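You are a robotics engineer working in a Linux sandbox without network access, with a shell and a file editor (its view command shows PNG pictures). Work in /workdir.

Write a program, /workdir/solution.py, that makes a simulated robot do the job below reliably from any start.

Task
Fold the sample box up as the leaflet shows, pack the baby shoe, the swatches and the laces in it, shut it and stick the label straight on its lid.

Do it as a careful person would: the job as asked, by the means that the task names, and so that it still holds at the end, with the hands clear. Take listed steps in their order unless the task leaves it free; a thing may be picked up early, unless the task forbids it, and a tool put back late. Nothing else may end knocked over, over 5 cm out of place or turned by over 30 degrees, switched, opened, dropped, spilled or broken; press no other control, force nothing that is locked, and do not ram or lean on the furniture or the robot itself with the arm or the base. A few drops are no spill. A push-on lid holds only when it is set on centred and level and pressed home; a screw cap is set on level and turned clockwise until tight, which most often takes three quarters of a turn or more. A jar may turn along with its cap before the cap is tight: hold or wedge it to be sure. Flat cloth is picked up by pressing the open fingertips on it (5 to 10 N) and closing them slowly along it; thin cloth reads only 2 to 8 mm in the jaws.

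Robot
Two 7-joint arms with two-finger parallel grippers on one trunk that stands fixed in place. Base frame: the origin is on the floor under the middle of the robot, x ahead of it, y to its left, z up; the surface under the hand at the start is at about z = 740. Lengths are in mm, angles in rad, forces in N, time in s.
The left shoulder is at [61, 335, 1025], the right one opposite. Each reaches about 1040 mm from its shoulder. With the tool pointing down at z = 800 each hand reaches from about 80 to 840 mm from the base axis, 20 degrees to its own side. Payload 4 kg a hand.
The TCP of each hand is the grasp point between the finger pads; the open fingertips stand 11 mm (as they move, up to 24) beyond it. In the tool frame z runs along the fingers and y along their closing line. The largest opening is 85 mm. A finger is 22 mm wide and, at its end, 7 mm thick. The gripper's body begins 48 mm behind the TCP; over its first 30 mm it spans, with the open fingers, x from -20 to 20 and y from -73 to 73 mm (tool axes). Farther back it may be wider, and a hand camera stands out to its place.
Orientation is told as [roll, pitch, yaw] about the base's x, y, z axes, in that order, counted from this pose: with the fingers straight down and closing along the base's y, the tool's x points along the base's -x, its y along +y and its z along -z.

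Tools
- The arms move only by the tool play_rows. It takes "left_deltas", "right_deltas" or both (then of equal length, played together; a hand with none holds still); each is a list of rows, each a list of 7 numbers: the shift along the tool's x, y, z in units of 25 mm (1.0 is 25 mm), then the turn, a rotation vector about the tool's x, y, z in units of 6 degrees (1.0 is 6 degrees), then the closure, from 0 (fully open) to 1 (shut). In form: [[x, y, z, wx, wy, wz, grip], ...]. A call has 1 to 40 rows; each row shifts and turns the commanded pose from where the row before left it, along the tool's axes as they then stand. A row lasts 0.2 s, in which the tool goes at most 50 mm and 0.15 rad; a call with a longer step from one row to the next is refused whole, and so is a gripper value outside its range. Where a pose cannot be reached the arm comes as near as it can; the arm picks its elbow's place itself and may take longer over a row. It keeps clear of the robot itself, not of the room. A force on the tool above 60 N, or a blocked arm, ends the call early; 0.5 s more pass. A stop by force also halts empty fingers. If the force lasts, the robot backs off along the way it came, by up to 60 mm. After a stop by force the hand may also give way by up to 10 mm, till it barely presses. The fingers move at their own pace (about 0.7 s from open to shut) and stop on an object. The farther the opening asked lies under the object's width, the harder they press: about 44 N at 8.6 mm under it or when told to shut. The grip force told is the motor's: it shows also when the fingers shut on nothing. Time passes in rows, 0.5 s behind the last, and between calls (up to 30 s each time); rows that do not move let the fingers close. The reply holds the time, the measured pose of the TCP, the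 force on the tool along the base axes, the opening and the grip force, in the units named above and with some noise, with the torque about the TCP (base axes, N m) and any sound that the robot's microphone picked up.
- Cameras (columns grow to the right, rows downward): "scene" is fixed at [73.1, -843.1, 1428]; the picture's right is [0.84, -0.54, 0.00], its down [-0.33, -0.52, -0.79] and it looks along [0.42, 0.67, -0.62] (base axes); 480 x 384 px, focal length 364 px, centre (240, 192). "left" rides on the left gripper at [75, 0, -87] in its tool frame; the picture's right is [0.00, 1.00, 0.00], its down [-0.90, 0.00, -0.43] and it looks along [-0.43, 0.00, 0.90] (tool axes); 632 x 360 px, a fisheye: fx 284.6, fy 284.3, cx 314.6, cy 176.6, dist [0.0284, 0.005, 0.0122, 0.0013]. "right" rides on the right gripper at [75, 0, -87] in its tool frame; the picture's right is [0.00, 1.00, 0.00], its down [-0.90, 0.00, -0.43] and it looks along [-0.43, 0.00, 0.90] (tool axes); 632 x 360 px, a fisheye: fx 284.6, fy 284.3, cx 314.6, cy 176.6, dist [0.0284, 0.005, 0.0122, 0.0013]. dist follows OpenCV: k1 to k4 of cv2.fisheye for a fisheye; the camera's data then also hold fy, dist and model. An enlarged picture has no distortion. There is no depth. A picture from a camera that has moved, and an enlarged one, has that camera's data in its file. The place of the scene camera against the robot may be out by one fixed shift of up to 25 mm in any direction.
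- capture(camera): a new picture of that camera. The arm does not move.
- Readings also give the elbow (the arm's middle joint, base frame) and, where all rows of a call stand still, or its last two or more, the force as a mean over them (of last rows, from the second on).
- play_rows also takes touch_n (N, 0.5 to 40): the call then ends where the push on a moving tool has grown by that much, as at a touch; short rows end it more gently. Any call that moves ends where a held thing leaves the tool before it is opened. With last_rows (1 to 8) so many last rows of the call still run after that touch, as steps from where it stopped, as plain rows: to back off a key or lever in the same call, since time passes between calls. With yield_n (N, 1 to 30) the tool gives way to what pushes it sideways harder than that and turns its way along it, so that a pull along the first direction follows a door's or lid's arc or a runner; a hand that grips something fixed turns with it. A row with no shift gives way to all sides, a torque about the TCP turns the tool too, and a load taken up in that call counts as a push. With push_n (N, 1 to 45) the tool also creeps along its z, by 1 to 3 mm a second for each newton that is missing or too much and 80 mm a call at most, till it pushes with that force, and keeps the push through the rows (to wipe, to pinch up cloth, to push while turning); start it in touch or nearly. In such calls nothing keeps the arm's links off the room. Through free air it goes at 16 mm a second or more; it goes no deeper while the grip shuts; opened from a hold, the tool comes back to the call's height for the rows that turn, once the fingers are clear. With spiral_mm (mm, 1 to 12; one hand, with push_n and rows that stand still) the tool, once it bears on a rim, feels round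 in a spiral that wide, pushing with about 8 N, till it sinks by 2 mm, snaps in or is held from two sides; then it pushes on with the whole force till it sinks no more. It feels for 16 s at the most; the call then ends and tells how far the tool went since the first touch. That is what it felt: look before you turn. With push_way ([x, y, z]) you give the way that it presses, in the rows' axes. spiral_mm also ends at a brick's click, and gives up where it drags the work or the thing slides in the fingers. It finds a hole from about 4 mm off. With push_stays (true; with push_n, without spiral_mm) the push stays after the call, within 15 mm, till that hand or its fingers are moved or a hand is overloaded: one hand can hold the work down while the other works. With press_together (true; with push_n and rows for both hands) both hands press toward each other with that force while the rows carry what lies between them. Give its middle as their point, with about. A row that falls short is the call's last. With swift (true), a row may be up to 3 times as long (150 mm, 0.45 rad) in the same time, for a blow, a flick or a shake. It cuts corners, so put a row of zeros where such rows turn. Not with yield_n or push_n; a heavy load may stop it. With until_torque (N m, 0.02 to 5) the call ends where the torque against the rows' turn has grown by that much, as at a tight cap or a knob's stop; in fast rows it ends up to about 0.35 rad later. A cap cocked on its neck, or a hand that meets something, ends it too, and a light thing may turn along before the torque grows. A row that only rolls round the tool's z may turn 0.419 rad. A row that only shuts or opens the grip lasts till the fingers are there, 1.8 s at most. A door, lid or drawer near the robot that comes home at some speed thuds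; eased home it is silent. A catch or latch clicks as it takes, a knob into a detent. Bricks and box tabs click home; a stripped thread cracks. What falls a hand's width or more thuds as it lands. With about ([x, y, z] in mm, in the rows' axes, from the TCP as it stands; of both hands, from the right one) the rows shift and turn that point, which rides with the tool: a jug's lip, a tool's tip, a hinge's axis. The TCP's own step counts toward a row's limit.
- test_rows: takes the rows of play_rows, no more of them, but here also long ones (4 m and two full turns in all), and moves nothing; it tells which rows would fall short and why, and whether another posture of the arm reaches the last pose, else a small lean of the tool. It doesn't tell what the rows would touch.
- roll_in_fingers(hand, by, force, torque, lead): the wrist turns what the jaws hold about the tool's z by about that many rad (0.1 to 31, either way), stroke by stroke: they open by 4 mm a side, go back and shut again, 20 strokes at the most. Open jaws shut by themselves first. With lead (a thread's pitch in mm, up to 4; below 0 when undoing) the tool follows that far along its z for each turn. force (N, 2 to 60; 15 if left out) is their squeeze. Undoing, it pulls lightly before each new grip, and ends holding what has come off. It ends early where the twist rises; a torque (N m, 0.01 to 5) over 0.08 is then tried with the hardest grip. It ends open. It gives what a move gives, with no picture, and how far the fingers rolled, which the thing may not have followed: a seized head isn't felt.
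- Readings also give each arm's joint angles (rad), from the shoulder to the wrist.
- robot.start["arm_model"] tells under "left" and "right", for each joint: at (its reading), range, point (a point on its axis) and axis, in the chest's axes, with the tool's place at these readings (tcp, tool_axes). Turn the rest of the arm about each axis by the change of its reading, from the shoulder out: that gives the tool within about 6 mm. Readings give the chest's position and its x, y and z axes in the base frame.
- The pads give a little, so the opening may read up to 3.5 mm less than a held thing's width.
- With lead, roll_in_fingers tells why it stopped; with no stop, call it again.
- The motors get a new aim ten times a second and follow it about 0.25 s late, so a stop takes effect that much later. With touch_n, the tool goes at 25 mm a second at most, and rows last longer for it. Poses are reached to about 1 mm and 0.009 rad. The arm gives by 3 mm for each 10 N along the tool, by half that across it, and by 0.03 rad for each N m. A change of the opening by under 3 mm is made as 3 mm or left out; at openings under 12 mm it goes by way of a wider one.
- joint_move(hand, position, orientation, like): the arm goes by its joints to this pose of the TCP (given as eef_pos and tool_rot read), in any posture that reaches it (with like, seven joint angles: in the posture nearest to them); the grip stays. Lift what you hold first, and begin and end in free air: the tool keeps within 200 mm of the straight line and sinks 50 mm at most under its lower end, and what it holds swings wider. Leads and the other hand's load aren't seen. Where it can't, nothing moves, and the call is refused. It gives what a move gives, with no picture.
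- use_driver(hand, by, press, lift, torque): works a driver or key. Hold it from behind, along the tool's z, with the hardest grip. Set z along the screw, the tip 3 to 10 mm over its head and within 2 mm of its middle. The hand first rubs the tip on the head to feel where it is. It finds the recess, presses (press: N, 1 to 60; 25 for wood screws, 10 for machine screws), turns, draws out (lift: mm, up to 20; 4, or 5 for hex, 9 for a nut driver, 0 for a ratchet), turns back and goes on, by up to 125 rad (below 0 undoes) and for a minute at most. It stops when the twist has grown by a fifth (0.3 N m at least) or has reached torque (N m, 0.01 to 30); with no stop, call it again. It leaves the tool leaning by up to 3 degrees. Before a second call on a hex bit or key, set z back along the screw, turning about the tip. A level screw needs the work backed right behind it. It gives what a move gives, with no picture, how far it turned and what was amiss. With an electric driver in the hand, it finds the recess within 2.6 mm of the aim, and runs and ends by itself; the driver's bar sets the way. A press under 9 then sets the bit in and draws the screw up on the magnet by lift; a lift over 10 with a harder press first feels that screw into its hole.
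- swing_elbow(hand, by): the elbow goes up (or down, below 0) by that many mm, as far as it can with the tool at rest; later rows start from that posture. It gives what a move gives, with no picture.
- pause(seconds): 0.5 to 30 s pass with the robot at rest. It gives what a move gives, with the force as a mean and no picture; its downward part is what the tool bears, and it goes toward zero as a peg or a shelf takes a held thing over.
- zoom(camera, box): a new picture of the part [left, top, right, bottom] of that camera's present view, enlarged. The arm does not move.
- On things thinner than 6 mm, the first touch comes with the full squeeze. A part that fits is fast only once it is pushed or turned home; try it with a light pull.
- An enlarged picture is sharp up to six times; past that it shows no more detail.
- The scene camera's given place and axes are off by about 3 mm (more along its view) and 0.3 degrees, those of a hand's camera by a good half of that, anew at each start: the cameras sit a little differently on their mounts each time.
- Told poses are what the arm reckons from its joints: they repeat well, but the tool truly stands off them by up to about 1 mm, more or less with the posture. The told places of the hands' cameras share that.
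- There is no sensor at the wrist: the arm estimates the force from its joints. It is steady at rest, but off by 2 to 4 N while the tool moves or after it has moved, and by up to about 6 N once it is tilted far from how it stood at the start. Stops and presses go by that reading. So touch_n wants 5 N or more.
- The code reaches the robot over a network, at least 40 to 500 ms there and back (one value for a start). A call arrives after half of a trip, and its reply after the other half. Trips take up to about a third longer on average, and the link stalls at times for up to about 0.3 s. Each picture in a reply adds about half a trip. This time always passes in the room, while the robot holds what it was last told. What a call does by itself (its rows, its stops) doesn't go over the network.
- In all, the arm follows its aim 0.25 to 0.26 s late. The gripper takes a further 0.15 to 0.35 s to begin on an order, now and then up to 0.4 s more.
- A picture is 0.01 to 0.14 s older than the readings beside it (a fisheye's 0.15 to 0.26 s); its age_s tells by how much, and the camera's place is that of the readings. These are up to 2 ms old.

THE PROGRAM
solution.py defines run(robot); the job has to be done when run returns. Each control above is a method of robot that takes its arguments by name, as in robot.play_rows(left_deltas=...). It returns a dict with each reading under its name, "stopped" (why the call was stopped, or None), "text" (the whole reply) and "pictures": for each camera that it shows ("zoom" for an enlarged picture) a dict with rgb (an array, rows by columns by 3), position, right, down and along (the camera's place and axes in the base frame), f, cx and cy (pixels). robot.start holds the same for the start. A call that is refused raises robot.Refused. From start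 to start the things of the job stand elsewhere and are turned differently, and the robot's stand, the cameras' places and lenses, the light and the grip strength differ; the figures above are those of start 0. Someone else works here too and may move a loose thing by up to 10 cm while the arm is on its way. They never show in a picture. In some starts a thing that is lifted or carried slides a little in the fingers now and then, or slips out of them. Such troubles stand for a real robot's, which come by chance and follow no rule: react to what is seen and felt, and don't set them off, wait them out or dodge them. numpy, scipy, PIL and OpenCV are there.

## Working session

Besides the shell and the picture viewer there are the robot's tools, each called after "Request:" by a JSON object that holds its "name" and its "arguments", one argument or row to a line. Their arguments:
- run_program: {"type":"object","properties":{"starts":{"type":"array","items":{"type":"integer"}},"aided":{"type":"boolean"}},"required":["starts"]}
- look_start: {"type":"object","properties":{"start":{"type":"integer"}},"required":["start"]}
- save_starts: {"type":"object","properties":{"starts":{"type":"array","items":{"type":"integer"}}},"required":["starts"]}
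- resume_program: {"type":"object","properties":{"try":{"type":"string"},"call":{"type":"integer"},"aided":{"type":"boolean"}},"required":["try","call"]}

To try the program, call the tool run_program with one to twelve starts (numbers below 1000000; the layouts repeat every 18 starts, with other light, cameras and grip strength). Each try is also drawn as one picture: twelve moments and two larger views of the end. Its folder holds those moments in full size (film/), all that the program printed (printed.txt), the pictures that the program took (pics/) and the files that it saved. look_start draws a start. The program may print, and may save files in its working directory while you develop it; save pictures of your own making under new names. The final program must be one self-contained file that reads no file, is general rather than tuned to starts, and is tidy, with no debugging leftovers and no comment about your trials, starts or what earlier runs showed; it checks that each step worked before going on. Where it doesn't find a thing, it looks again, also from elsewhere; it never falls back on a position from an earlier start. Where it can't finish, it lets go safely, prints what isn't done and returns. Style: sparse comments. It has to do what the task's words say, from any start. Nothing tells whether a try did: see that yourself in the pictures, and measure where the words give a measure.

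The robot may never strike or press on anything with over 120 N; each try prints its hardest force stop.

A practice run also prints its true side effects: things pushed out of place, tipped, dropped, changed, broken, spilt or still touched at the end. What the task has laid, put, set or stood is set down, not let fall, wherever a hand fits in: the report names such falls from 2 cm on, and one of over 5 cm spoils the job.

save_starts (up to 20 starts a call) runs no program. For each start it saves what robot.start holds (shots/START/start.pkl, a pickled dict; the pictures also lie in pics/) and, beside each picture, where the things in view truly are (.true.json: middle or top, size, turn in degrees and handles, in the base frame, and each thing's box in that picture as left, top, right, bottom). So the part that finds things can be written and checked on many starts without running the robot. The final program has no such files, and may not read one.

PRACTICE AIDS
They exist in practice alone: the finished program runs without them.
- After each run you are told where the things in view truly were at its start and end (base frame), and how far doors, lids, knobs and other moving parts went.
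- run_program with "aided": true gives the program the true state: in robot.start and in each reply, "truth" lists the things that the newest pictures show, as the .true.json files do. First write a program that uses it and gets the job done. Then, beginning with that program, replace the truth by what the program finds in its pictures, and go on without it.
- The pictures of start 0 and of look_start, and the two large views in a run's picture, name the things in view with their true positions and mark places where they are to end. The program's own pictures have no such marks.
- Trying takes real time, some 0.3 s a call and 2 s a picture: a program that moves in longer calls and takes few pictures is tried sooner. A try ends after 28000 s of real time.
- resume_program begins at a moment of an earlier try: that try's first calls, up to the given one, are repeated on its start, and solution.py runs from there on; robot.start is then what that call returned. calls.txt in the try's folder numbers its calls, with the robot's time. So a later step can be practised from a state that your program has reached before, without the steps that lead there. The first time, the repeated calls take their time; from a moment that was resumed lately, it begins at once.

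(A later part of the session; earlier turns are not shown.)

Request:
{"name": "run_program", "arguments": {
  "starts": [500,501,502,503,504,505,506,507,508,509,510,511]
}}

```text
start 500: the program ran to its end; ended at 627 s after 286 calls; force stops 0; side effects: none; picture: runs/089_start500/film.png
truly, at the start (base frame, mm): sample box middle [499.0, 31.0, 741.0], turned -87.0 degrees; baby shoe middle [430.0, -272.0, 762.0], turned 92.0 degrees; sample box inside top [503.0, 31.0, 743.0], turned -87.0 degrees; swatches middle [657.0, -300.0, 748.0], turned 6.0 degrees; laces middle [415.0, 345.0, 749.0], turned -164.0 degrees; label middle [535.0, 404.0, 815.0], turned -80.0 degrees; label feeder middle [571.0, 410.0, 777.0], turned -80.0 degrees; sample box left inner wall middle [487.0, 232.0, 741.0], turned to 0.0 degrees (shut 90.0, open 0.0); sample box left wall top middle [489.0, 195.0, 741.0], turned to 0.0 degrees (shut 90.0, open 0.0); sample box left outer wall middle [491.0, 158.0, 741.0], turned to 0.0 degrees (shut 90.0, open 0.0); sample box left back ear middle [588.0, 155.0, 741.0], turned to 0.0 degrees (shut 90.0, open 0.0); sample box right front ear middle [409.0, -94.0, 741.0], turned to -0.0 degrees (shut 90.0, open 0.0); sample box left lid wing middle [687.0, 150.0, 741.0], turned to 0.0 degrees (shut 90.0, open 0.0); sample box right wall top middle [509.0, -134.0, 741.0], turned to 0.0 degrees (shut 90.0, open 0.0); sample box left front ear middle [395.0, 143.0, 741.0], turned to -0.0 degrees (shut 90.0, open 0.0); sample box right inner wall middle [511.0, -171.0, 741.0], turned to 0.0 degrees (shut 90.0, open 0.0)
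truly, at the end (base frame, mm): label middle [498.0, 19.0, 809.0], turned -88.0 degrees; label feeder middle [571.0, 410.0, 777.0], turned -80.0 degrees; football boot middle [533.0, -408.0, 775.0], turned 90.0 degrees; sample box left wall top middle [492.0, 129.0, 810.0], turned to 82.4 degrees (shut 90.0, open 0.0); sample box left outer wall middle [492.0, 133.0, 776.0], turned to 89.6 degrees (shut 90.0, open 0.0); sample box left inner wall middle [493.0, 125.0, 777.0], turned to 96.9 degrees (shut 90.0, open 0.0); sample box left lid wing middle [493.0, 115.0, 782.0], turned to 103.2 degrees (shut 90.0, open 0.0); sample box right wall top middle [496.0, -51.0, 810.0], turned to 81.6 degrees (shut 90.0, open 0.0); sample box right outer wall middle [496.0, -54.0, 776.0], turned to 89.7 degrees (shut 90.0, open 0.0); sample box lid middle [495.0, 39.0, 807.0], turned to 91.1 degrees (shut 90.0, open 0.0); sample box right inner wall middle [496.0, -47.0, 777.0], turned to 97.7 degrees (shut 90.0, open 0.0); leaflet middle [839.0, -325.0, 873.0], turned -90.0 degrees; shoe jack middle [575.0, -649.0, 793.0], turned -180.0 degrees; sample box back wall middle [558.0, 40.0, 776.0], turned to 91.0 degrees (shut 90.0, open 0.0); sample box front wall middle [430.0, 38.0, 775.0], turned to 89.4 degrees (shut 90.0, open 0.0)
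truly, parts that move: sample box left inner wall turns from 90 (shut) to 0 (open) degrees: 0 at the start, 0 to 134.9 on the way, 96.9 at the end; sample box left wall top turns from 90 (shut) to 0 (open) degrees: 0 at the start, 0 to 88.4 on the way, 82.4 at the end; sample box left outer wall turns from 90 (shut) to 0 (open) degrees: 0 at the start, 0 to 90.5 on the way, 89.6 at the end; sample box left back ear turns from 90 (shut) to 0 (open) degrees: 0 at the start, 0 to 171.8 on the way, 89.6 at the end; sample box right front ear turns from 90 (shut) to 0 (open) degrees: -0 at the start, -9.4 to 169.3 on the way, 89.6 at the end; sample box left lid wing turns from 90 (shut) to 0 (open) degrees: 0 at the start, -1.5 to 172 on the way, 103.2 at the end; sample box right wall top turns from 90 (shut) to 0 (open) degrees: 0 at the start, -0.4 to 84.6 on the way, 81.6 at the end; sample box left front ear turns from 90 (shut) to 0 (open) degrees: -0 at the start, -0 to 172 on the way, 89.6 at the end

start 501: the program ran to its end; ended at 649 s after 290 calls; force stops 0; side effects: none; picture: runs/089_start501/film.png
truly, at the start (base frame, mm): sample box middle [467.0, 13.0, 741.0], turned -80.0 degrees; baby shoe middle [415.0, -290.0, 762.0], turned -107.0 degrees; sample box inside top [471.0, 13.0, 743.0], turned -80.0 degrees; swatches middle [553.0, -281.0, 748.0], turned 145.0 degrees; laces middle [466.0, 315.0, 749.0], turned 51.0 degrees; label middle [586.0, 327.0, 815.0], turned -86.0 degrees; sample box right inner wall middle [502.0, -186.0, 741.0], turned to 0.0 degrees (shut 90.0, open 0.0); sample box right wall top middle [495.0, -150.0, 741.0], turned to 0.0 degrees (shut 90.0, open 0.0); sample box right outer wall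 middle [489.0, -113.0, 741.0], turned to 0.0 degrees (shut 90.0, open 0.0); sample box right back ear middle [583.0, -88.0, 741.0], turned to 0.0 degrees (shut 90.0, open 0.0); sample box right front ear middle [392.0, -121.0, 741.0], turned to -0.0 degrees (shut 90.0, open 0.0); sample box left inner wall middle [432.0, 211.0, 741.0], turned to 0.0 degrees (shut 90.0, open 0.0); sample box left wall top middle [438.0, 175.0, 741.0], turned to 0.0 degrees (shut 90.0, open 0.0); sample box left back ear middle [542.0, 146.0, 741.0], turned to 0.0 degrees (shut 90.0, open 0.0); sample box left outer wall middle [445.0, 138.0, 741.0], turned to 0.0 degrees (shut 90.0, open 0.0); label feeder middle [623.0, 330.0, 777.0], turned -86.0 degrees
truly, at the end (base frame, mm): sample box middle [507.0, 7.0, 741.0], turned -89.0 degrees; label middle [514.0, -13.0, 809.0], turned -89.0 degrees; label feeder middle [623.0, 330.0, 777.0], turned -86.0 degrees; football boot middle [483.0, -458.0, 775.0], turned 90.0 degrees; sample box left wall top middle [505.0, 97.0, 810.0], turned to 86.0 degrees (shut 90.0, open 0.0); leaflet middle [776.0, -361.0, 873.0], turned -91.0 degrees; sample box right wall top middle [510.0, -84.0, 810.0], turned to 81.0 degrees (shut 90.0, open 0.0); sample box left outer wall middle [505.0, 100.0, 776.0], turned to 89.6 degrees (shut 90.0, open 0.0); sample box left inner wall middle [505.0, 93.0, 776.0], turned to 93.4 degrees (shut 90.0, open 0.0); sample box right outer wall middle [510.0, -87.0, 776.0], turned to 89.7 degrees (shut 90.0, open 0.0); sample box left lid wing middle [506.0, 83.0, 782.0], turned to 103.2 degrees (shut 90.0, open 0.0); sample box right inner wall middle [510.0, -80.0, 777.0], turned to 98.3 degrees (shut 90.0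, open 0.0); sample box right lid wing middle [510.0, -70.0, 782.0], turned to 102.3 degrees (shut 90.0, open 0.0); sample box lid middle [508.0, 7.0, 807.0], turned to 91.3 degrees (shut 90.0, open 0.0); sample box back wall middle [571.0, 8.0, 776.0], turned to 90.9 degrees (shut 90.0, open 0.0); sample box front wall middle [443.0, 5.0, 775.0], turned to 89.4 degrees (shut 90.0, open 0.0)
truly, parts that move: sample box right inner wall turns from 90 (shut) to 0 (open) degrees: 0 at the start, 0 to 137.5 on the way, 98.3 at the end; sample box right wall top turns from 90 (shut) to 0 (open) degrees: 0 at the start, 0 to 89.9 on the way, 81 at the end; sample box right outer wall turns from 90 (shut) to 0 (open) degrees: 0 at the start, -1.7 to 90.5 on the way, 89.7 at the end; sample box right back ear turns from 90 (shut) to 0 (open) degrees: 0 at the start, 0 to 172 on the way, 89.6 at the end; sample box right front ear turns from 90 (shut) to 0 (open) degrees: -0 at the start, -8.7 to 167.2 on the way, 89.6 at the end; sample box left inner wall turns from 90 (shut) to 0 (open) degrees: 0 at the start, 0 to 134.1 on the way, 93.4 at the end; sample box left wall top turns from 90 (shut) to 0 (open) degrees: 0 at the start, 0 to 89.7 on the way, 86 at the end; sample box left back ear turns from 90 (shut) to 0 (open) degrees: 0 at the start, 0 to 172 on the way, 89.6 at the end

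start 502: the program ran to its end; ended at 595 s after 300 calls; force stops 0; side effects: none; picture: runs/089_start502/film.png
truly, at the start (base frame, mm): sample box middle [439.0, 88.0, 741.0], turned -99.0 degrees; baby shoe middle [424.0, -257.0, 762.0], turned 57.0 degrees; sample box inside top [443.0, 88.0, 743.0], turned -99.0 degrees; swatches middle [594.0, -205.0, 748.0], turned -57.0 degrees; laces middle [503.0, 417.0, 749.0], turned -94.0 degrees; label middle [643.0, 293.0, 815.0], turned -97.0 degrees; sample box left inner wall middle [472.0, 287.0, 741.0], turned to 0.0 degrees (shut 90.0, open 0.0); sample box left wall top middle [466.0, 251.0, 741.0], turned to 0.0 degrees (shut 90.0, open 0.0); sample box right wall top middle [412.0, -74.0, 741.0], turned to 0.0 degrees (shut 90.0, open 0.0); sample box right outer wall middle [418.0, -38.0, 741.0], turned to 0.0 degrees (shut 90.0, open 0.0); sample box right inner wall middle [406.0, -111.0, 741.0], turned to 0.0 degrees (shut 90.0, open 0.0); sample box left outer wall middle [460.0, 214.0, 741.0], turned to 0.0 degrees (shut 90.0, open 0.0); sample box right back ear middle [515.0, -45.0, 741.0], turned to 0.0 degrees (shut 90.0, open 0.0); sample box left front ear middle [363.0, 221.0, 741.0], turned to -0.0 degrees (shut 90.0, open 0.0); sample box left back ear middle [554.0, 190.0, 741.0], turned to 0.0 degrees (shut 90.0, open 0.0); sample box right front ear middle [324.0, -13.0, 741.0], turned to -0.0 degrees (shut 90.0, open 0.0)
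truly, at the end (base frame, mm): label middle [423.0, 82.0, 809.0], turned -87.0 degrees; football boot middle [533.0, -408.0, 775.0], turned 90.0 degrees; sample box left wall top middle [413.0, 192.0, 810.0], turned to 83.3 degrees (shut 90.0, open 0.0); sample box left inner wall middle [413.0, 189.0, 777.0], turned to 96.0 degrees (shut 90.0, open 0.0); label feeder middle [679.0, 289.0, 777.0], turned -97.0 degrees; sample box lid middle [417.0, 102.0, 807.0], turned to 91.1 degrees (shut 90.0, open 0.0); sample box back wall middle [480.0, 105.0, 776.0], turned to 91.1 degrees (shut 90.0, open 0.0); leaflet middle [821.0, -311.0, 873.0], turned -95.0 degrees; sample box front wall middle [353.0, 99.0, 775.0], turned to 89.3 degrees (shut 90.0, open 0.0); shoe jack middle [575.0, -649.0, 793.0], turned -180.0 degrees; sample box right wall top middle [421.0, 12.0, 810.0], turned to 81.7 degrees (shut 90.0, open 0.0); sample box right inner wall middle [421.0, 16.0, 777.0], turned to 97.6 degrees (shut 90.0, open 0.0); sample box right outer wall middle [422.0, 9.0, 776.0], turned to 89.7 degrees (shut 90.0, open 0.0)
truly, parts that move: sample box left inner wall turns from 90 (shut) to 0 (open) degrees: 0 at the start, 0 to 135.1 on the way, 96 at the end; sample box left wall top turns from 90 (shut) to 0 (open) degrees: 0 at the start, 0 to 86.8 on the way, 83.3 at the end; sample box right wall top turns from 90 (shut) to 0 (open) degrees: 0 at the start, 0 to 88.5 on the way, 81.7 at the end; sample box right outer wall turns from 90 (shut) to 0 (open) degrees: 0 at the start, -1.9 to 90.5 on the way, 89.7 at the end; sample box right inner wall turns from 90 (shut) to 0 (open) degrees: 0 at the start, 0 to 132.2 on the way, 97.6 at the end; sample box left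 outer wall turns from 90 (shut) to 0 (open) degrees: 0 at the start, -0.1 to 90.5 on the way, 89.6 at the end; sample box right back ear turns from 90 (shut) to 0 (open) degrees: 0 at the start, 0 to 172 on the way, 89.6 at the end; sample box left front ear turns from 90 (shut) to 0 (open) degrees: -0 at the start, -0 to 171.8 on the way, 89.6 at the end

start 503: the program ran to its end; ended at 641 s after 285 calls; force stops 0; side effects: none; picture: runs/089_start503/film.png
truly, at the start (base frame, mm): sample box middle [431.0, -31.0, 741.0], turned -104.0 degrees; baby shoe middle [469.0, -397.0, 762.0], turned -71.0 degrees; sample box inside top [434.0, -32.0, 743.0], turned -104.0 degrees; swatches middle [608.0, -370.0, 748.0], turned 114.0 degrees; laces middle [358.0, 311.0, 749.0], turned -166.0 degrees; label middle [589.0, 220.0, 815.0], turned -106.0 degrees; label feeder middle [624.0, 210.0, 777.0], turned -106.0 degrees; sample box left inner wall middle [478.0, 165.0, 741.0], turned to 0.0 degrees (shut 90.0, open 0.0); sample box left wall top middle [469.0, 129.0, 741.0], turned to 0.0 degrees (shut 90.0, open 0.0); sample box left outer wall middle [461.0, 93.0, 741.0], turned to 0.0 degrees (shut 90.0, open 0.0); sample box left back ear middle [552.0, 61.0, 741.0], turned to 0.0 degrees (shut 90.0, open 0.0); sample box left front ear middle [365.0, 107.0, 741.0], turned to -0.0 degrees (shut 90.0, open 0.0); football boot middle [483.0, -508.0, 775.0], turned 90.0 degrees; sample box right lid wing middle [595.0, -182.0, 741.0], turned to 0.0 degrees (shut 90.0, open 0.0); sample box right back ear middle [497.0, -170.0, 741.0], turned to 0.0 degrees (shut 90.0, open 0.0); leaflet middle [779.0, -409.0, 873.0], turned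 -85.0 degrees
truly, at the end (base frame, mm): label middle [402.0, -78.0, 809.0], turned -98.0 degrees; football boot middle [483.0, -508.0, 775.0], turned 90.0 degrees; label feeder middle [624.0, 210.0, 777.0], turned -106.0 degrees; sample box right wall top middle [389.0, -145.0, 810.0], turned to 83.8 degrees (shut 90.0, open 0.0); sample box right outer wall middle [389.0, -149.0, 776.0], turned to 89.6 degrees (shut 90.0, open 0.0); sample box right inner wall middle [390.0, -142.0, 777.0], turned to 95.6 degrees (shut 90.0, open 0.0); sample box right lid wing middle [391.0, -132.0, 782.0], turned to 101.8 degrees (shut 90.0, open 0.0); leaflet middle [779.0, -409.0, 873.0], turned -85.0 degrees; sample box back wall middle [464.0, -65.0, 776.0], turned to 90.9 degrees (shut 90.0, open 0.0); sample box lid middle [402.0, -56.0, 807.0], turned to 91.2 degrees (shut 90.0, open 0.0); sample box left wall top middle [413.0, 33.0, 810.0], turned to 80.7 degrees (shut 90.0, open 0.0); sample box left outer wall middle [414.0, 37.0, 776.0], turned to 89.7 degrees (shut 90.0, open 0.0); sample box left inner wall middle [413.0, 30.0, 777.0], turned to 98.6 degrees (shut 90.0, open 0.0); sample box left lid wing middle [412.0, 19.0, 782.0], turned to 103.2 degrees (shut 90.0, open 0.0); sample box front wall middle [337.0, -47.0, 775.0], turned to 89.4 degrees (shut 90.0, open 0.0)
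truly, parts that move: sample box left inner wall turns from 90 (shut) to 0 (open) degrees: 0 at the start, 0 to 136.9 on the way, 98.6 at the end; sample box left wall top turns from 90 (shut) to 0 (open) degrees: 0 at the start, 0 to 88.7 on the way, 80.7 at the end; sample box left outer wall turns from 90 (shut) to 0 (open) degrees: 0 at the start, -0.1 to 90.4 on the way, 89.7 at the end; sample box left back ear turns from 90 (shut) to 0 (open) degrees: 0 at the start, 0 to 172 on the way, 89.6 at the end; sample box left front ear turns from 90 (shut) to 0 (open) degrees: -0 at the start, -0 to 170.9 on the way, 89.6 at the end; sample box right lid wing turns from 90 (shut) to 0 (open) degrees: 0 at the start, -1.5 to 172 on the way, 101.8 at the end; sample box right back ear turns from 90 (shut) to 0 (open) degrees: 0 at the start, 0 to 172 on the way, 89.6 at the end; sample box right inner wall turns from 90 (shut) to 0 (open) degrees: 0 at the start, 0 to 132.3 on the way, 95.6 at the end

start 504: the program ran to its end; ended at 615 s after 282 calls; force stops 0; side effects: none; picture: runs/089_start504/film.png
truly, at the start (base frame, mm): sample box middle [514.0, -91.0, 741.0], turned -85.0 degrees; baby shoe middle [385.0, -427.0, 762.0], turned -132.0 degrees; sample box inside top [518.0, -90.0, 743.0], turned -85.0 degrees; swatches middle [559.0, -394.0, 748.0], turned 166.0 degrees; laces middle [342.0, 80.0, 749.0], turned 142.0 degrees; label middle [548.0, 233.0, 815.0], turned -120.0 degrees; sample box left inner wall middle [495.0, 110.0, 741.0], turned to 0.0 degrees (shut 90.0, open 0.0); sample box left wall top middle [498.0, 74.0, 741.0], turned to 0.0 degrees (shut 90.0, open 0.0); sample box left outer wall middle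 [502.0, 36.0, 741.0], turned to 0.0 degrees (shut 90.0, open 0.0); sample box left front ear middle [406.0, 18.0, 741.0], turned to -0.0 degrees (shut 90.0, open 0.0); label feeder middle [580.0, 214.0, 777.0], turned -120.0 degrees; sample box right inner wall middle [533.0, -291.0, 741.0], turned to 0.0 degrees (shut 90.0, open 0.0); sample box right wall top middle [530.0, -255.0, 741.0], turned to 0.0 degrees (shut 90.0, open 0.0); football boot middle [483.0, -558.0, 775.0], turned 90.0 degrees; sample box right front ear middle [429.0, -218.0, 741.0], turned to -0.0 degrees (shut 90.0, open 0.0); sample box left back ear middle [599.0, 37.0, 741.0], turned to 0.0 degrees (shut 90.0, open 0.0)
truly, at the end (base frame, mm): label middle [457.0, -147.0, 809.0], turned -92.0 degrees; sample box right wall top middle [451.0, -216.0, 810.0], turned to 79.4 degrees (shut 90.0, open 0.0); sample box right outer wall middle [450.0, -219.0, 776.0], turned to 89.7 degrees (shut 90.0, open 0.0); sample box right lid wing middle [451.0, -202.0, 782.0], turned to 102.0 degrees (shut 90.0, open 0.0); label feeder middle [580.0, 214.0, 777.0], turned -120.0 degrees; sample box lid middle [454.0, -126.0, 807.0], turned to 91.0 degrees (shut 90.0, open 0.0); sample box back wall middle [517.0, -128.0, 776.0], turned to 91.1 degrees (shut 90.0, open 0.0); football boot middle [483.0, -558.0, 775.0], turned 90.0 degrees; leaflet middle [759.0, -466.0, 873.0], turned -90.0 degrees; sample box front wall middle [390.0, -123.0, 775.0], turned to 89.2 degrees (shut 90.0, open 0.0); sample box left wall top middle [458.0, -35.0, 810.0], turned to 81.9 degrees (shut 90.0, open 0.0); sample box left lid wing middle [457.0, -49.0, 782.0], turned to 103.1 degrees (shut 90.0, open 0.0);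 sample box left inner wall middle [457.0, -39.0, 777.0], turned to 97.5 degrees (shut 90.0, open 0.0); sample box left outer wall middle [458.0, -32.0, 776.0], turned to 89.7 degrees (shut 90.0, open 0.0)
truly, parts that move: sample box left inner wall turns from 90 (shut) to 0 (open) degrees: 0 at the start, 0 to 136 on the way, 97.5 at the end; sample box left wall top turns from 90 (shut) to 0 (open) degrees: 0 at the start, 0 to 89.5 on the way, 81.9 at the end; sample box left outer wall turns from 90 (shut) to 0 (open) degrees: 0 at the start, -0.1 to 90.5 on the way, 89.7 at the end; sample box left front ear turns from 90 (shut) to 0 (open) degrees: -0 at the start, -0 to 170.9 on the way, 89.6 at the end; sample box right inner wall turns from 90 (shut) to 0 (open) degrees: 0 at the start, 0 to 132.8 on the way, 99.9 at the end; sample box right wall top turns from 90 (shut) to 0 (open) degrees: 0 at the start, -0.2 to 85.4 on the way, 79.4 at the end; sample box right front ear turns from 90 (shut) to 0 (open) degrees: -0 at the start, -9.6 to 167 on the way, 89.6 at the end; sample box left back ear turns from 90 (shut) to 0 (open) degrees: 0 at the start, 0 to 172 on the way, 89.6 at the end

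start 505: the program ran to its end; ended at 553 s after 278 calls; force stops 0; side effects: none; picture: runs/089_start505/film.png
truly, at the start (base frame, mm): sample box middle [467.0, 71.0, 741.0], turned -92.0 degrees; baby shoe middle [435.0, -240.0, 762.0], turned 10.0 degrees; sample box inside top [471.0, 71.0, 743.0], turned -92.0 degrees; swatches middle [554.0, -245.0, 748.0], turned -8.0 degrees; laces middle [346.0, 261.0, 749.0], turned 169.0 degrees; label middle [607.0, 314.0, 815.0], turned -95.0 degrees; sample box right wall top middle [461.0, -94.0, 741.0], turned to 0.0 degrees (shut 90.0, open 0.0); sample box right inner wall middle [459.0, -131.0, 741.0], turned to 0.0 degrees (shut 90.0, open 0.0); sample box left inner wall middle [474.0, 272.0, 741.0], turned to 0.0 degrees (shut 90.0, open 0.0); sample box left wall top middle [473.0, 235.0, 741.0], turned to 0.0 degrees (shut 90.0, open 0.0); sample box right outer wall middle [462.0, -57.0, 741.0], turned to 0.0 degrees (shut 90.0, open 0.0); sample box left outer wall middle [472.0, 198.0, 741.0], turned to 0.0 degrees (shut 90.0, open 0.0); sample box right front ear middle [366.0, -44.0, 741.0], turned to -0.0 degrees (shut 90.0, open 0.0); label feeder middle [644.0, 311.0, 777.0], turned -95.0 degrees; sample box left back ear middle [568.0, 186.0, 741.0], turned to 0.0 degrees (shut 90.0, open 0.0); sample box left front ear middle [375.0, 193.0, 741.0], turned to -0.0 degrees (shut 90.0, open 0.0)
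truly, at the end (base frame, mm): label middle [509.0, 8.0, 809.0], turned -87.0 degrees; football boot middle [483.0, -408.0, 775.0], turned 90.0 degrees; label feeder middle [644.0, 311.0, 777.0], turned -95.0 degrees; sample box left wall top middle [499.0, 121.0, 810.0], turned to 82.5 degrees (shut 90.0, open 0.0); sample box left outer wall middle [499.0, 124.0, 776.0], turned to 89.6 degrees (shut 90.0, open 0.0); sample box left inner wall middle [500.0, 117.0, 777.0], turned to 96.8 degrees (shut 90.0, open 0.0); sample box left lid wing middle [501.0, 107.0, 782.0], turned to 103.1 degrees (shut 90.0, open 0.0); leaflet middle [780.0, -317.0, 873.0], turned -89.0 degrees; sample box right wall top middle [508.0, -59.0, 810.0], turned to 81.0 degrees (shut 90.0, open 0.0); sample box right outer wall middle [508.0, -63.0, 776.0], turned to 89.7 degrees (shut 90.0, open 0.0); sample box right inner wall middle [507.0, -55.0, 777.0], turned to 98.3 degrees (shut 90.0, open 0.0); sample box lid middle [504.0, 31.0, 807.0], turned to 91.1 degrees (shut 90.0, open 0.0); shoe jack middle [525.0, -649.0, 793.0], turned -180.0 degrees; sample box back wall middle [567.0, 34.0, 776.0], turned to 91.0 degrees (shut 90.0, open 0.0); sample box tuck flap middle [442.0, 28.0, 774.0], turned to 88.6 degrees (shut 90.0, open 0.0); sample box front wall middle [439.0, 28.0, 775.0], turned to 89.3 degrees (shut 90.0, open 0.0)
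truly, parts that move: sample box right wall top turns from 90 (shut) to 0 (open) degrees: 0 at the start, 0 to 87.3 on the way, 81 at the end; sample box right inner wall turns from 90 (shut) to 0 (open) degrees: 0 at the start, 0 to 133.8 on the way, 98.3 at the end; sample box left inner wall turns from 90 (shut) to 0 (open) degrees: 0 at the start, 0 to 136 on the way, 96.8 at the end; sample box left wall top turns from 90 (shut) to 0 (open) degrees: 0 at the start, 0 to 88.3 on the way, 82.5 at the end; sample box right outer wall turns from 90 (shut) to 0 (open) degrees: 0 at the start, -1.7 to 90.4 on the way, 89.7 at the end; sample box left outer wall turns from 90 (shut) to 0 (open) degrees: 0 at the start, -0.1 to 90.5 on the way, 89.6 at the end; sample box right front ear turns from 90 (shut) to 0 (open) degrees: -0 at the start, -10.9 to 164.8 on the way, 89.6 at the end; sample box left back ear turns from 90 (shut) to 0 (open) degrees: 0 at the start, 0 to 171.9 on the way, 89.6 at the end

start 506: the program ran to its end; ended at 623 s after 307 calls; force stops 0; side effects: none; picture: runs/089_start506/film.png
truly, at the start (base frame, mm): sample box middle [400.0, 37.0, 741.0], turned -74.0 degrees; baby shoe middle [383.0, -278.0, 762.0], turned -141.0 degrees; sample box inside top [404.0, 38.0, 743.0], turned -74.0 degrees; swatches middle [563.0, -266.0, 748.0], turned -74.0 degrees; laces middle [315.0, 320.0, 749.0], turned -136.0 degrees; label middle [537.0, 310.0, 815.0], turned -63.0 degrees; label feeder middle [569.0, 327.0, 777.0], turned -63.0 degrees; sample box left back ear middle [460.0, 177.0, 741.0], turned to 0.0 degrees (shut 90.0, open 0.0); sample box left lid wing middle [558.0, 193.0, 741.0], turned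 to 0.0 degrees (shut 90.0, open 0.0); sample box right wall top middle [445.0, -122.0, 741.0], turned to 0.0 degrees (shut 90.0, open 0.0); sample box right outer wall middle [435.0, -86.0, 741.0], turned to 0.0 degrees (shut 90.0, open 0.0); sample box right inner wall middle [455.0, -157.0, 741.0], turned to 0.0 degrees (shut 90.0, open 0.0); sample box left inner wall middle [345.0, 231.0, 741.0], turned to 0.0 degrees (shut 90.0, open 0.0); sample box left wall top middle [355.0, 195.0, 741.0], turned to 0.0 degrees (shut 90.0, open 0.0); sample box left outer wall middle [365.0, 159.0, 741.0], turned to 0.0 degrees (shut 90.0, open 0.0); sample box right back ear middle [525.0, -51.0, 741.0], turned to 0.0 degrees (shut 90.0, open 0.0)
truly, at the end (base frame, mm): label middle [469.0, -7.0, 809.0], turned -89.0 degrees; label feeder middle [569.0, 327.0, 777.0], turned -63.0 degrees; football boot middle [433.0, -458.0, 775.0], turned 90.0 degrees; leaflet middle [739.0, -375.0, 873.0], turned -90.0 degrees; sample box left wall top middle [463.0, 104.0, 810.0], turned to 83.7 degrees (shut 90.0, open 0.0); sample box left outer wall middle [463.0, 108.0, 776.0], turned to 89.6 degrees (shut 90.0, open 0.0); sample box right wall top middle [466.0, -76.0, 811.0], turned to 73.1 degrees (shut 90.0, open 0.0); sample box left inner wall middle [463.0, 101.0, 777.0], turned to 95.6 degrees (shut 90.0, open 0.0); sample box left lid wing middle [463.0, 90.0, 782.0], turned to 103.2 degrees (shut 90.0, open 0.0); sample box right outer wall middle [466.0, -79.0, 776.0], turned to 89.8 degrees (shut 90.0, open 0.0); sample box right inner wall middle [466.0, -72.0, 778.0], turned to 106.0 degrees (shut 90.0, open 0.0); sample box lid middle [465.0, 14.0, 807.0], turned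 to 91.1 degrees (shut 90.0, open 0.0); sample box back wall middle [528.0, 16.0, 776.0], turned to 91.1 degrees (shut 90.0, open 0.0); sample box front wall middle [400.0, 13.0, 775.0], turned to 89.3 degrees (shut 90.0, open 0.0); shoe jack middle [475.0, -699.0, 793.0], turned 180.0 degrees
truly, parts that move: sample box left back ear turns from 90 (shut) to 0 (open) degrees: 0 at the start, 0 to 172 on the way, 89.6 at the end; sample box left lid wing turns from 90 (shut) to 0 (open) degrees: 0 at the start, -1.5 to 172 on the way, 103.2 at the end; sample box right wall top turns from 90 (shut) to 0 (open) degrees: 0 at the start, 0 to 79.8 on the way, 73.1 at the end; sample box right outer wall turns from 90 (shut) to 0 (open) degrees: 0 at the start, -1.7 to 91.8 on the way, 89.8 at the end; sample box right inner wall turns from 90 (shut) to 0 (open) degrees: 0 at the start, 0 to 125.5 on the way, 106 at the end; sample box left inner wall turns from 90 (shut) to 0 (open) degrees: 0 at the start, 0 to 136.5 on the way, 95.6 at the end; sample box left wall top turns from 90 (shut) to 0 (open) degrees: 0 at the start, 0 to 89.4 on the way, 83.7 at the end; sample box left outer wall turns from 90 (shut) to 0 (open) degrees: 0 at the start, -0.1 to 90.5 on the way, 89.6 at the end

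start 507: the program ran to its end; ended at 584 s after 285 calls; force stops 0; side effects: none; picture: runs/089_start507/film.png
truly, at the start (base frame, mm): sample box middle [384.0, -5.0, 741.0], turned -86.0 degrees; baby shoe middle [252.0, -309.0, 762.0], turned 159.0 degrees; sample box inside top [388.0, -5.0, 743.0], turned -86.0 degrees; swatches middle [540.0, -271.0, 748.0], turned 115.0 degrees; laces middle [423.0, 364.0, 749.0], turned 156.0 degrees; label middle [555.0, 222.0, 815.0], turned -67.0 degrees; sample box right inner wall middle [397.0, -206.0, 741.0], turned to 0.0 degrees (shut 90.0, open 0.0); sample box right back ear middle [488.0, -117.0, 741.0], turned to 0.0 degrees (shut 90.0, open 0.0); sample box right wall top middle [395.0, -169.0, 741.0], turned to 0.0 degrees (shut 90.0, open 0.0); sample box right outer wall middle [392.0, -132.0, 741.0], turned to 0.0 degrees (shut 90.0, open 0.0); sample box right lid wing middle [586.0, -100.0, 741.0], turned to 0.0 degrees (shut 90.0, open 0.0); sample box left back ear middle [474.0, 120.0, 741.0], turned to 0.0 degrees (shut 90.0, open 0.0); sample box left outer wall middle [377.0, 122.0, 741.0], turned to 0.0 degrees (shut 90.0, open 0.0); sample box left wall top middle [374.0, 160.0, 741.0], turned to 0.0 degrees (shut 90.0, open 0.0); sample box left inner wall middle [372.0, 196.0, 741.0], turned to 0.0 degrees (shut 90.0, open 0.0); label feeder middle [589.0, 236.0, 777.0], turned -67.0 degrees
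truly, at the end (base frame, mm): label middle [389.0, -35.0, 809.0], turned -108.0 degrees; label feeder middle [589.0, 236.0, 777.0], turned -67.0 degrees; football boot middle [433.0, -458.0, 775.0], turned 90.0 degrees; leaflet middle [748.0, -372.0, 873.0], turned -89.0 degrees; sample box right wall top middle [367.0, -101.0, 810.0], turned to 82.4 degrees (shut 90.0, open 0.0); sample box left wall top middle [422.0, 71.0, 810.0], turned to 80.2 degrees (shut 90.0, open 0.0); sample box right outer wall middle [366.0, -104.0, 776.0], turned to 89.6 degrees (shut 90.0, open 0.0); sample box right inner wall middle [368.0, -97.0, 777.0], turned to 96.9 degrees (shut 90.0, open 0.0); sample box right lid wing middle [372.0, -88.0, 782.0], turned to 101.9 degrees (shut 90.0, open 0.0); sample box left outer wall middle [423.0, 74.0, 776.0], turned to 89.7 degrees (shut 90.0, open 0.0); sample box left inner wall middle [421.0, 67.0, 777.0], turned to 99.1 degrees (shut 90.0, open 0.0); sample box back wall middle [455.0, -34.0, 776.0], turned to 91.0 degrees (shut 90.0, open 0.0); sample box lid middle [395.0, -15.0, 807.0], turned to 91.1 degrees (shut 90.0, open 0.0); shoe jack middle [475.0, -699.0, 793.0], turned -180.0 degrees; sample box front wall middle [333.0, 5.0, 775.0], turned to 89.4 degrees (shut 90.0, open 0.0); light switch rocker middle [833.0, 550.0, 1193.0], turned to 7.0 degrees (shut -7.0, open 7.0)
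truly, parts that move: sample box right inner wall turns from 90 (shut) to 0 (open) degrees: 0 at the start, 0 to 132.6 on the way, 96.9 at the end; sample box right back ear turns from 90 (shut) to 0 (open) degrees: 0 at the start, 0 to 171.3 on the way, 89.6 at the end; sample box right wall top turns from 90 (shut) to 0 (open) degrees: 0 at the start, 0 to 88.8 on the way, 82.4 at the end; sample box right outer wall turns from 90 (shut) to 0 (open) degrees: 0 at the start, -2 to 90.5 on the way, 89.6 at the end; sample box right lid wing turns from 90 (shut) to 0 (open) degrees: 0 at the start, -1.5 to 172 on the way, 101.9 at the end; sample box left back ear turns from 90 (shut) to 0 (open) degrees: 0 at the start, 0 to 171.2 on the way, 89.6 at the end; sample box left outer wall turns from 90 (shut) to 0 (open) degrees: 0 at the start, -0.1 to 90.4 on the way, 89.7 at the end; sample box left wall top turns from 90 (shut) to 0 (open) degrees: 0 at the start, 0 to 87.9 on the way, 80.2 at the end

start 508: the program ran to its end; ended at 623 s after 285 calls; force stops 0; side effects: none; picture: runs/089_start508/film.png
truly, at the start (base frame, mm): sample box middle [404.0, -1.0, 741.0], turned -58.0 degrees; baby shoe middle [358.0, -312.0, 762.0], turned -43.0 degrees; sample box inside top [407.0, 1.0, 743.0], turned -58.0 degrees; swatches middle [500.0, -305.0, 748.0], turned -75.0 degrees; laces middle [352.0, 358.0, 749.0], turned 72.0 degrees; label middle [502.0, 319.0, 815.0], turned -71.0 degrees; label feeder middle [537.0, 331.0, 777.0], turned -71.0 degrees; sample box right inner wall middle [510.0, -172.0, 741.0], turned to 0.0 degrees (shut 90.0, open 0.0); sample box right wall top middle [491.0, -141.0, 741.0], turned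 to 0.0 degrees (shut 90.0, open 0.0); sample box left lid wing middle [514.0, 193.0, 741.0], turned to 0.0 degrees (shut 90.0, open 0.0); sample box right outer wall middle [471.0, -109.0, 741.0], turned to 0.0 degrees (shut 90.0, open 0.0); sample box left back ear middle [424.0, 151.0, 741.0], turned to 0.0 degrees (shut 90.0, open 0.0); sample box right front ear middle [384.0, -153.0, 741.0], turned to -0.0 degrees (shut 90.0, open 0.0); sample box right back ear middle [549.0, -51.0, 741.0], turned to 0.0 degrees (shut 90.0, open 0.0); sample box lid middle [569.0, 101.0, 741.0], turned to -0.0 degrees (shut 90.0, open 0.0); leaflet middle [734.0, -362.0, 873.0], turned -92.0 degrees
truly, at the end (base frame, mm): label middle [477.0, -35.0, 809.0], turned -90.0 degrees; label feeder middle [537.0, 331.0, 777.0], turned -71.0 degrees; football boot middle [433.0, -458.0, 775.0], turned 90.0 degrees; leaflet middle [734.0, -362.0, 873.0], turned -92.0 degrees; sample box right wall top middle [472.0, -105.0, 810.0], turned to 83.0 degrees (shut 90.0, open 0.0); sample box right outer wall middle [472.0, -108.0, 776.0], turned to 89.6 degrees (shut 90.0, open 0.0); sample box right inner wall middle [472.0, -101.0, 777.0], turned to 96.4 degrees (shut 90.0, open 0.0); sample box right lid wing middle [472.0, -91.0, 782.0], turned to 101.6 degrees (shut 90.0, open 0.0); sample box left wall top middle [472.0, 76.0, 810.0], turned to 82.1 degrees (shut 90.0, open 0.0); sample box left outer wall middle [472.0, 79.0, 776.0], turned to 89.6 degrees (shut 90.0, open 0.0); sample box left inner wall middle [472.0, 72.0, 777.0], turned to 97.3 degrees (shut 90.0, open 0.0); sample box left lid wing middle [473.0, 62.0, 782.0], turned to 103.2 degrees (shut 90.0, open 0.0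); sample box lid middle [472.0, -15.0, 807.0], turned to 91.2 degrees (shut 90.0, open 0.0); sample box back wall middle [535.0, -15.0, 776.0], turned to 91.0 degrees (shut 90.0, open 0.0); sample box front wall middle [407.0, -14.0, 775.0], turned to 89.4 degrees (shut 90.0, open 0.0); shoe jack middle [475.0, -699.0, 793.0], turned 180.0 degrees
truly, parts that move: sample box right inner wall turns from 90 (shut) to 0 (open) degrees: 0 at the start, 0 to 130.4 on the way, 96.4 at the end; sample box right wall top turns from 90 (shut) to 0 (open) degrees: 0 at the start, -0.5 to 87.7 on the way, 83 at the end; sample box left lid wing turns from 90 (shut) to 0 (open) degrees: 0 at the start, -1.5 to 172 on the way, 103.2 at the end; sample box right outer wall turns from 90 (shut) to 0 (open) degrees: 0 at the start, -1.9 to 90.4 on the way, 89.6 at the end; sample box left back ear turns from 90 (shut) to 0 (open) degrees: 0 at the start, 0 to 172 on the way, 89.6 at the end; sample box right front ear turns from 90 (shut) to 0 (open) degrees: -0 at the start, -9.5 to 168.8 on the way, 89.6 at the end; sample box right back ear turns from 90 (shut) to 0 (open) degrees: 0 at the start, 0 to 172 on the way, 89.6 at the end; sample box lid turns from 90 (shut) to 0 (open) degrees: -0 at the start, -49 to 91.3 on the way, 91.2 at the end

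start 509: the program ran to its end; ended at 716 s after 340 calls; force stops 0; side effects: none; picture: runs/089_start509/film.png
truly, at the start (base frame, mm): sample box middle [510.0, 13.0, 741.0], turned -109.0 degrees; baby shoe middle [479.0, -330.0, 762.0], turned 98.0 degrees; sample box inside top [514.0, 12.0, 743.0], turned -109.0 degrees; swatches middle [622.0, -310.0, 748.0], turned -54.0 degrees; laces middle [457.0, 311.0, 749.0], turned 53.0 degrees; label middle [546.0, 346.0, 815.0], turned -74.0 degrees; sample box right inner wall middle [444.0, -177.0, 741.0], turned to 0.0 degrees (shut 90.0, open 0.0); sample box right wall top middle [456.0, -143.0, 741.0], turned to 0.0 degrees (shut 90.0, open 0.0); sample box right back ear middle [562.0, -131.0, 741.0], turned to 0.0 degrees (shut 90.0, open 0.0); sample box right outer wall middle [468.0, -107.0, 741.0], turned to 0.0 degrees (shut 90.0, open 0.0); label feeder middle [581.0, 356.0, 777.0], turned -74.0 degrees; sample box left front ear middle [458.0, 157.0, 741.0], turned to -0.0 degrees (shut 90.0, open 0.0); sample box left inner wall middle [577.0, 203.0, 741.0], turned to 0.0 degrees (shut 90.0, open 0.0); sample box right lid wing middle [659.0, -153.0, 741.0], turned to 0.0 degrees (shut 90.0, open 0.0); sample box left wall top middle [565.0, 169.0, 741.0], turned to 0.0 degrees (shut 90.0, open 0.0); sample box left outer wall middle [552.0, 133.0, 741.0], turned to 0.0 degrees (shut 90.0, open 0.0)
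truly, at the end (base frame, mm): label middle [492.0, -81.0, 809.0], turned -88.0 degrees; label feeder middle [581.0, 356.0, 777.0], turned -74.0 degrees; sample box right wall top middle [490.0, -150.0, 810.0], turned to 80.4 degrees (shut 90.0, open 0.0); football boot middle [583.0, -458.0, 775.0], turned 90.0 degrees; sample box right outer wall middle [490.0, -153.0, 776.0], turned to 89.7 degrees (shut 90.0, open 0.0); sample box right inner wall middle [490.0, -146.0, 777.0], turned to 98.9 degrees (shut 90.0, open 0.0); sample box right lid wing middle [490.0, -137.0, 782.0], turned to 101.6 degrees (shut 90.0, open 0.0); sample box lid middle [488.0, -60.0, 807.0], turned to 91.1 degrees (shut 90.0, open 0.0); sample box back wall middle [551.0, -58.0, 776.0], turned to 91.0 degrees (shut 90.0, open 0.0); sample box front wall middle [423.0, -62.0, 775.0], turned to 89.4 degrees (shut 90.0, open 0.0); sample box left wall top middle [485.0, 30.0, 810.0], turned to 81.5 degrees (shut 90.0, open 0.0); sample box left outer wall middle [485.0, 34.0, 776.0], turned to 89.7 degrees (shut 90.0, open 0.0); sample box left inner wall middle [485.0, 26.0, 777.0], turned to 97.8 degrees (shut 90.0, open 0.0); leaflet middle [889.0, -375.0, 873.0], turned -90.0 degrees; shoe jack middle [625.0, -699.0, 793.0], turned -180.0 degrees
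truly, parts that move: sample box right inner wall turns from 90 (shut) to 0 (open) degrees: 0 at the start, 0 to 131.6 on the way, 98.9 at the end; sample box right wall top turns from 90 (shut) to 0 (open) degrees: 0 at the start, -0.3 to 87.5 on the way, 80.4 at the end; sample box right back ear turns from 90 (shut) to 0 (open) degrees: 0 at the start, 0 to 172 on the way, 89.6 at the end; sample box right outer wall turns from 90 (shut) to 0 (open) degrees: 0 at the start, -1.8 to 90.5 on the way, 89.7 at the end; sample box left front ear turns from 90 (shut) to 0 (open) degrees: -0 at the start, -0 to 170.4 on the way, 89.6 at the end; sample box left inner wall turns from 90 (shut) to 0 (open) degrees: 0 at the start, 0 to 136.6 on the way, 97.8 at the end; sample box right lid wing turns from 90 (shut) to 0 (open) degrees: 0 at the start, -1.6 to 172 on the way, 101.6 at the end; sample box left wall top turns from 90 (shut) to 0 (open) degrees: 0 at the start, -0.1 to 87.9 on the way, 81.5 at the end

start 510: the program ran to its end; ended at 599 s after 276 calls; force stops 0; side effects: none; picture: runs/089_start510/film.png
truly, at the start (base frame, mm): sample box middle [490.0, -49.0, 741.0], turned -69.0 degrees; baby shoe middle [459.0, -343.0, 762.0], turned 76.0 degrees; sample box inside top [493.0, -48.0, 743.0], turned -69.0 degrees; swatches middle [716.0, -307.0, 748.0], turned 154.0 degrees; laces middle [569.0, 400.0, 749.0], turned 6.0 degrees; label middle [738.0, 260.0, 815.0], turned -95.0 degrees; sample box right wall top middle [550.0, -203.0, 741.0], turned to 0.0 degrees (shut 90.0, open 0.0); sample box right front ear middle [443.0, -195.0, 741.0], turned to -0.0 degrees (shut 90.0, open 0.0); sample box right outer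 wall middle [536.0, -168.0, 741.0], turned to 0.0 degrees (shut 90.0, open 0.0); sample box right inner wall middle [563.0, -237.0, 741.0], turned to 0.0 degrees (shut 90.0, open 0.0); sample box left inner wall middle [416.0, 138.0, 741.0], turned to 0.0 degrees (shut 90.0, open 0.0); sample box left wall top middle [430.0, 104.0, 741.0], turned to 0.0 degrees (shut 90.0, open 0.0); sample box right back ear middle [623.0, -125.0, 741.0], turned to 0.0 degrees (shut 90.0, open 0.0); sample box front wall middle [399.0, -85.0, 741.0], turned to 0.0 degrees (shut 90.0, open 0.0); sample box left outer wall middle [443.0, 69.0, 741.0], turned to 0.0 degrees (shut 90.0, open 0.0); sample box left back ear middle [537.0, 96.0, 741.0], turned to 0.0 degrees (shut 90.0, open 0.0)
truly, at the end (base frame, mm): label middle [476.0, -12.0, 809.0], turned -90.0 degrees; football boot middle [583.0, -458.0, 775.0], turned 90.0 degrees; sample box left wall top middle [472.0, 100.0, 810.0], turned to 81.1 degrees (shut 90.0, open 0.0); sample box right wall top middle [472.0, -80.0, 810.0], turned to 80.8 degrees (shut 90.0, open 0.0); sample box left inner wall middle [472.0, 96.0, 777.0], turned to 98.2 degrees (shut 90.0, open 0.0); sample box right outer wall middle [472.0, -84.0, 776.0], turned to 89.7 degrees (shut 90.0, open 0.0); sample box right inner wall middle [472.0, -77.0, 777.0], turned to 98.6 degrees (shut 90.0, open 0.0); label feeder middle [775.0, 257.0, 777.0], turned -95.0 degrees; sample box lid middle [472.0, 10.0, 807.0], turned to 91.1 degrees (shut 90.0, open 0.0); sample box back wall middle [536.0, 10.0, 776.0], turned to 91.0 degrees (shut 90.0, open 0.0); sample box front wall middle [408.0, 10.0, 775.0], turned to 89.3 degrees (shut 90.0, open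 0.0); leaflet middle [894.0, -371.0, 873.0], turned -91.0 degrees; shoe jack middle [625.0, -699.0, 793.0], turned -180.0 degrees
truly, parts that move: sample box right wall top turns from 90 (shut) to 0 (open) degrees: 0 at the start, 0 to 86.4 on the way, 80.8 at the end; sample box right front ear turns from 90 (shut) to 0 (open) degrees: -0 at the start, -10.5 to 170 on the way, 89.6 at the end; sample box right outer wall turns from 90 (shut) to 0 (open) degrees: 0 at the start, -1.9 to 90.4 on the way, 89.7 at the end; sample box right inner wall turns from 90 (shut) to 0 (open) degrees: 0 at the start, 0 to 131.2 on the way, 98.6 at the end; sample box left inner wall turns from 90 (shut) to 0 (open) degrees: 0 at the start, 0 to 135 on the way, 98.2 at the end; sample box left wall top turns from 90 (shut) to 0 (open) degrees: 0 at the start, 0 to 87.8 on the way, 81.1 at the end; sample box right back ear turns from 90 (shut) to 0 (open) degrees: 0 at the start, -2.3 to 172 on the way, 89.6 at the end; sample box front wall turns from 90 (shut) to 0 (open) degrees: 0 at the start, 0 to 141.4 on the way, 89.3 at the end

start 511: the program ran to its end; ended at 594 s after 288 calls; force stops 0; side effects: none; picture: runs/089_start511/film.png
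truly, at the start (base frame, mm): sample box middle [369.0, -42.0, 741.0], turned -75.0 degrees; baby shoe middle [396.0, -361.0, 762.0], turned -121.0 degrees; sample box inside top [373.0, -41.0, 743.0], turned -75.0 degrees; swatches middle [576.0, -399.0, 748.0], turned -3.0 degrees; laces middle [376.0, 272.0, 749.0], turned 129.0 degrees; label middle [565.0, 297.0, 815.0], turned -123.0 degrees; label feeder middle [596.0, 277.0, 777.0], turned -123.0 degrees; sample box left lid wing middle [530.0, 111.0, 741.0], turned to 0.0 degrees (shut 90.0, open 0.0); sample box left back ear middle [432.0, 97.0, 741.0], turned to 0.0 degrees (shut 90.0, open 0.0); sample box right inner wall middle [420.0, -237.0, 741.0], turned to 0.0 degrees (shut 90.0, open 0.0); sample box right wall top middle [410.0, -202.0, 741.0], turned to 0.0 degrees (shut 90.0, open 0.0); sample box right back ear middle [492.0, -133.0, 741.0], turned to 0.0 degrees (shut 90.0, open 0.0); sample box right outer wall middle [401.0, -166.0, 741.0], turned to 0.0 degrees (shut 90.0, open 0.0); sample box left inner wall middle [317.0, 153.0, 741.0], turned to 0.0 degrees (shut 90.0, open 0.0); sample box left wall top middle [327.0, 117.0, 741.0], turned to 0.0 degrees (shut 90.0, open 0.0); sample box lid middle [557.0, 7.0, 741.0], turned to -0.0 degrees (shut 90.0, open 0.0)
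truly, at the end (base frame, mm): label middle [476.0, -78.0, 809.0], turned -95.0 degrees; label feeder middle [596.0, 277.0, 777.0], turned -123.0 degrees; sample box right wall top middle [466.0, -147.0, 810.0], turned to 84.4 degrees (shut 90.0, open 0.0); football boot middle [433.0, -508.0, 775.0], turned 90.0 degrees; sample box right outer wall middle [465.0, -150.0, 776.0], turned to 89.6 degrees (shut 90.0, open 0.0); leaflet middle [739.0, -425.0, 873.0], turned -90.0 degrees; sample box right lid wing middle [467.0, -134.0, 782.0], turned to 101.6 degrees (shut 90.0, open 0.0); sample box lid middle [474.0, -57.0, 807.0], turned to 91.1 degrees (shut 90.0, open 0.0); sample box back wall middle [536.0, -63.0, 776.0], turned to 91.0 degrees (shut 90.0, open 0.0); sample box left wall top middle [481.0, 33.0, 810.0], turned to 84.7 degrees (shut 90.0, open 0.0); sample box front wall middle [409.0, -52.0, 775.0], turned to 89.3 degrees (shut 90.0, open 0.0); sample box left outer wall middle [481.0, 36.0, 776.0], turned to 89.6 degrees (shut 90.0, open 0.0); sample box left inner wall middle [481.0, 29.0, 777.0], turned to 94.7 degrees (shut 90.0, open 0.0); sample box left lid wing middle [480.0, 19.0, 782.0], turned to 103.2 degrees (shut 90.0, open 0.0); shoe jack middle [475.0, -749.0, 793.0], turned -180.0 degrees
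truly, parts that move: sample box left lid wing turns from 90 (shut) to 0 (open) degrees: 0 at the start, -1.5 to 172 on the way, 103.2 at the end; sample box left back ear turns from 90 (shut) to 0 (open) degrees: 0 at the start, 0 to 172 on the way, 89.6 at the end; sample box right inner wall turns from 90 (shut) to 0 (open) degrees: 0 at the start, 0 to 134 on the way, 94.9 at the end; sample box right wall top turns from 90 (shut) to 0 (open) degrees: 0 at the start, 0 to 88.4 on the way, 84.4 at the end; sample box right back ear turns from 90 (shut) to 0 (open) degrees: 0 at the start, 0 to 172 on the way, 89.6 at the end; sample box right outer wall turns from 90 (shut) to 0 (open) degrees: 0 at the start, -1.8 to 90.5 on the way, 89.6 at the end; sample box left inner wall turns from 90 (shut) to 0 (open) degrees: 0 at the start, 0 to 135.2 on the way, 94.7 at the end; sample box left wall top turns from 90 (shut) to 0 (open) degrees: 0 at the start, 0 to 88.8 on the way, 84.7 at the end
```

```bash
cd /workdir; cp solution.py tmp/final_089.py; for d in runs/089_*; do echo "$d: $(cat $d/printed.txt | head -3)"; done; ls runs/089_start506 runs/089_start506/film; ls runs/089_start506/pics | wc -l; head -5 runs/089_start506/calls.txt; awk '{print $2}' runs/089_start506/calls.txt | sed -n 60,130p | tr '\n' ' '; grep -c capture runs/089_*/calls.txt
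```

```text
runs/089_start500: 
runs/089_start501: 
runs/089_start502: 
runs/089_start503: 
runs/089_start504: 
runs/089_start505: 
runs/089_start506: 
runs/089_start507: 
runs/089_start508: 
runs/089_start509: 
runs/089_start510: 
runs/089_start511: 
runs/089_start506:
calls.txt
film
film.png
pics
printed.txt
solution.py

runs/089_start506/film:
00_0s.png
01_29s.png
02_55s.png
03_94s.png
04_122s.png
05_157s.png
06_196s.png
07_245s.png
08_305s.png
09_408s.png
10_508s.png
11_623s.png
70
1 7.8 s play_rows
2 8.9 s pause
3 9.0 s capture
4 9.2 s capture
5 15.1 s play_rows
126.7 130.3 132.5 134.4 137.4 139.6 141.4 144.0 148.1 149.8 150.6 152.4 154.2 156.6 157.7 157.8 160.0 162.6 165.8 167.4 169.6 171.3 173.1 174.8 176.1 177.1 178.1 180.6 183.2 184.9 185.9 188.3 189.1 190.2 191.2 193.7 196.3 197.5 198.9 199.9 200.9 201.9 202.7 205.2 207.0 208.8 209.8 211.5 212.6 212.7 213.8 215.0 216.4 217.4 218.2 219.0 220.0 220.8 224.2 227.2 232.5 237.3 238.4 238.5 244.9 246.5 252.6 254.4 256.2 257.3 257.4 runs/089_start500/calls.txt:32
runs/089_start501/calls.txt:33
runs/089_start502/calls.txt:31
runs/089_start503/calls.txt:31
runs/089_start504/calls.txt:32
runs/089_start505/calls.txt:31
runs/089_start506/calls.txt:32
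runs/089_start507/calls.txt:31
runs/089_start508/calls.txt:33
runs/089_start509/calls.txt:41
runs/089_start510/calls.txt:30
runs/089_start511/calls.txt:31
```

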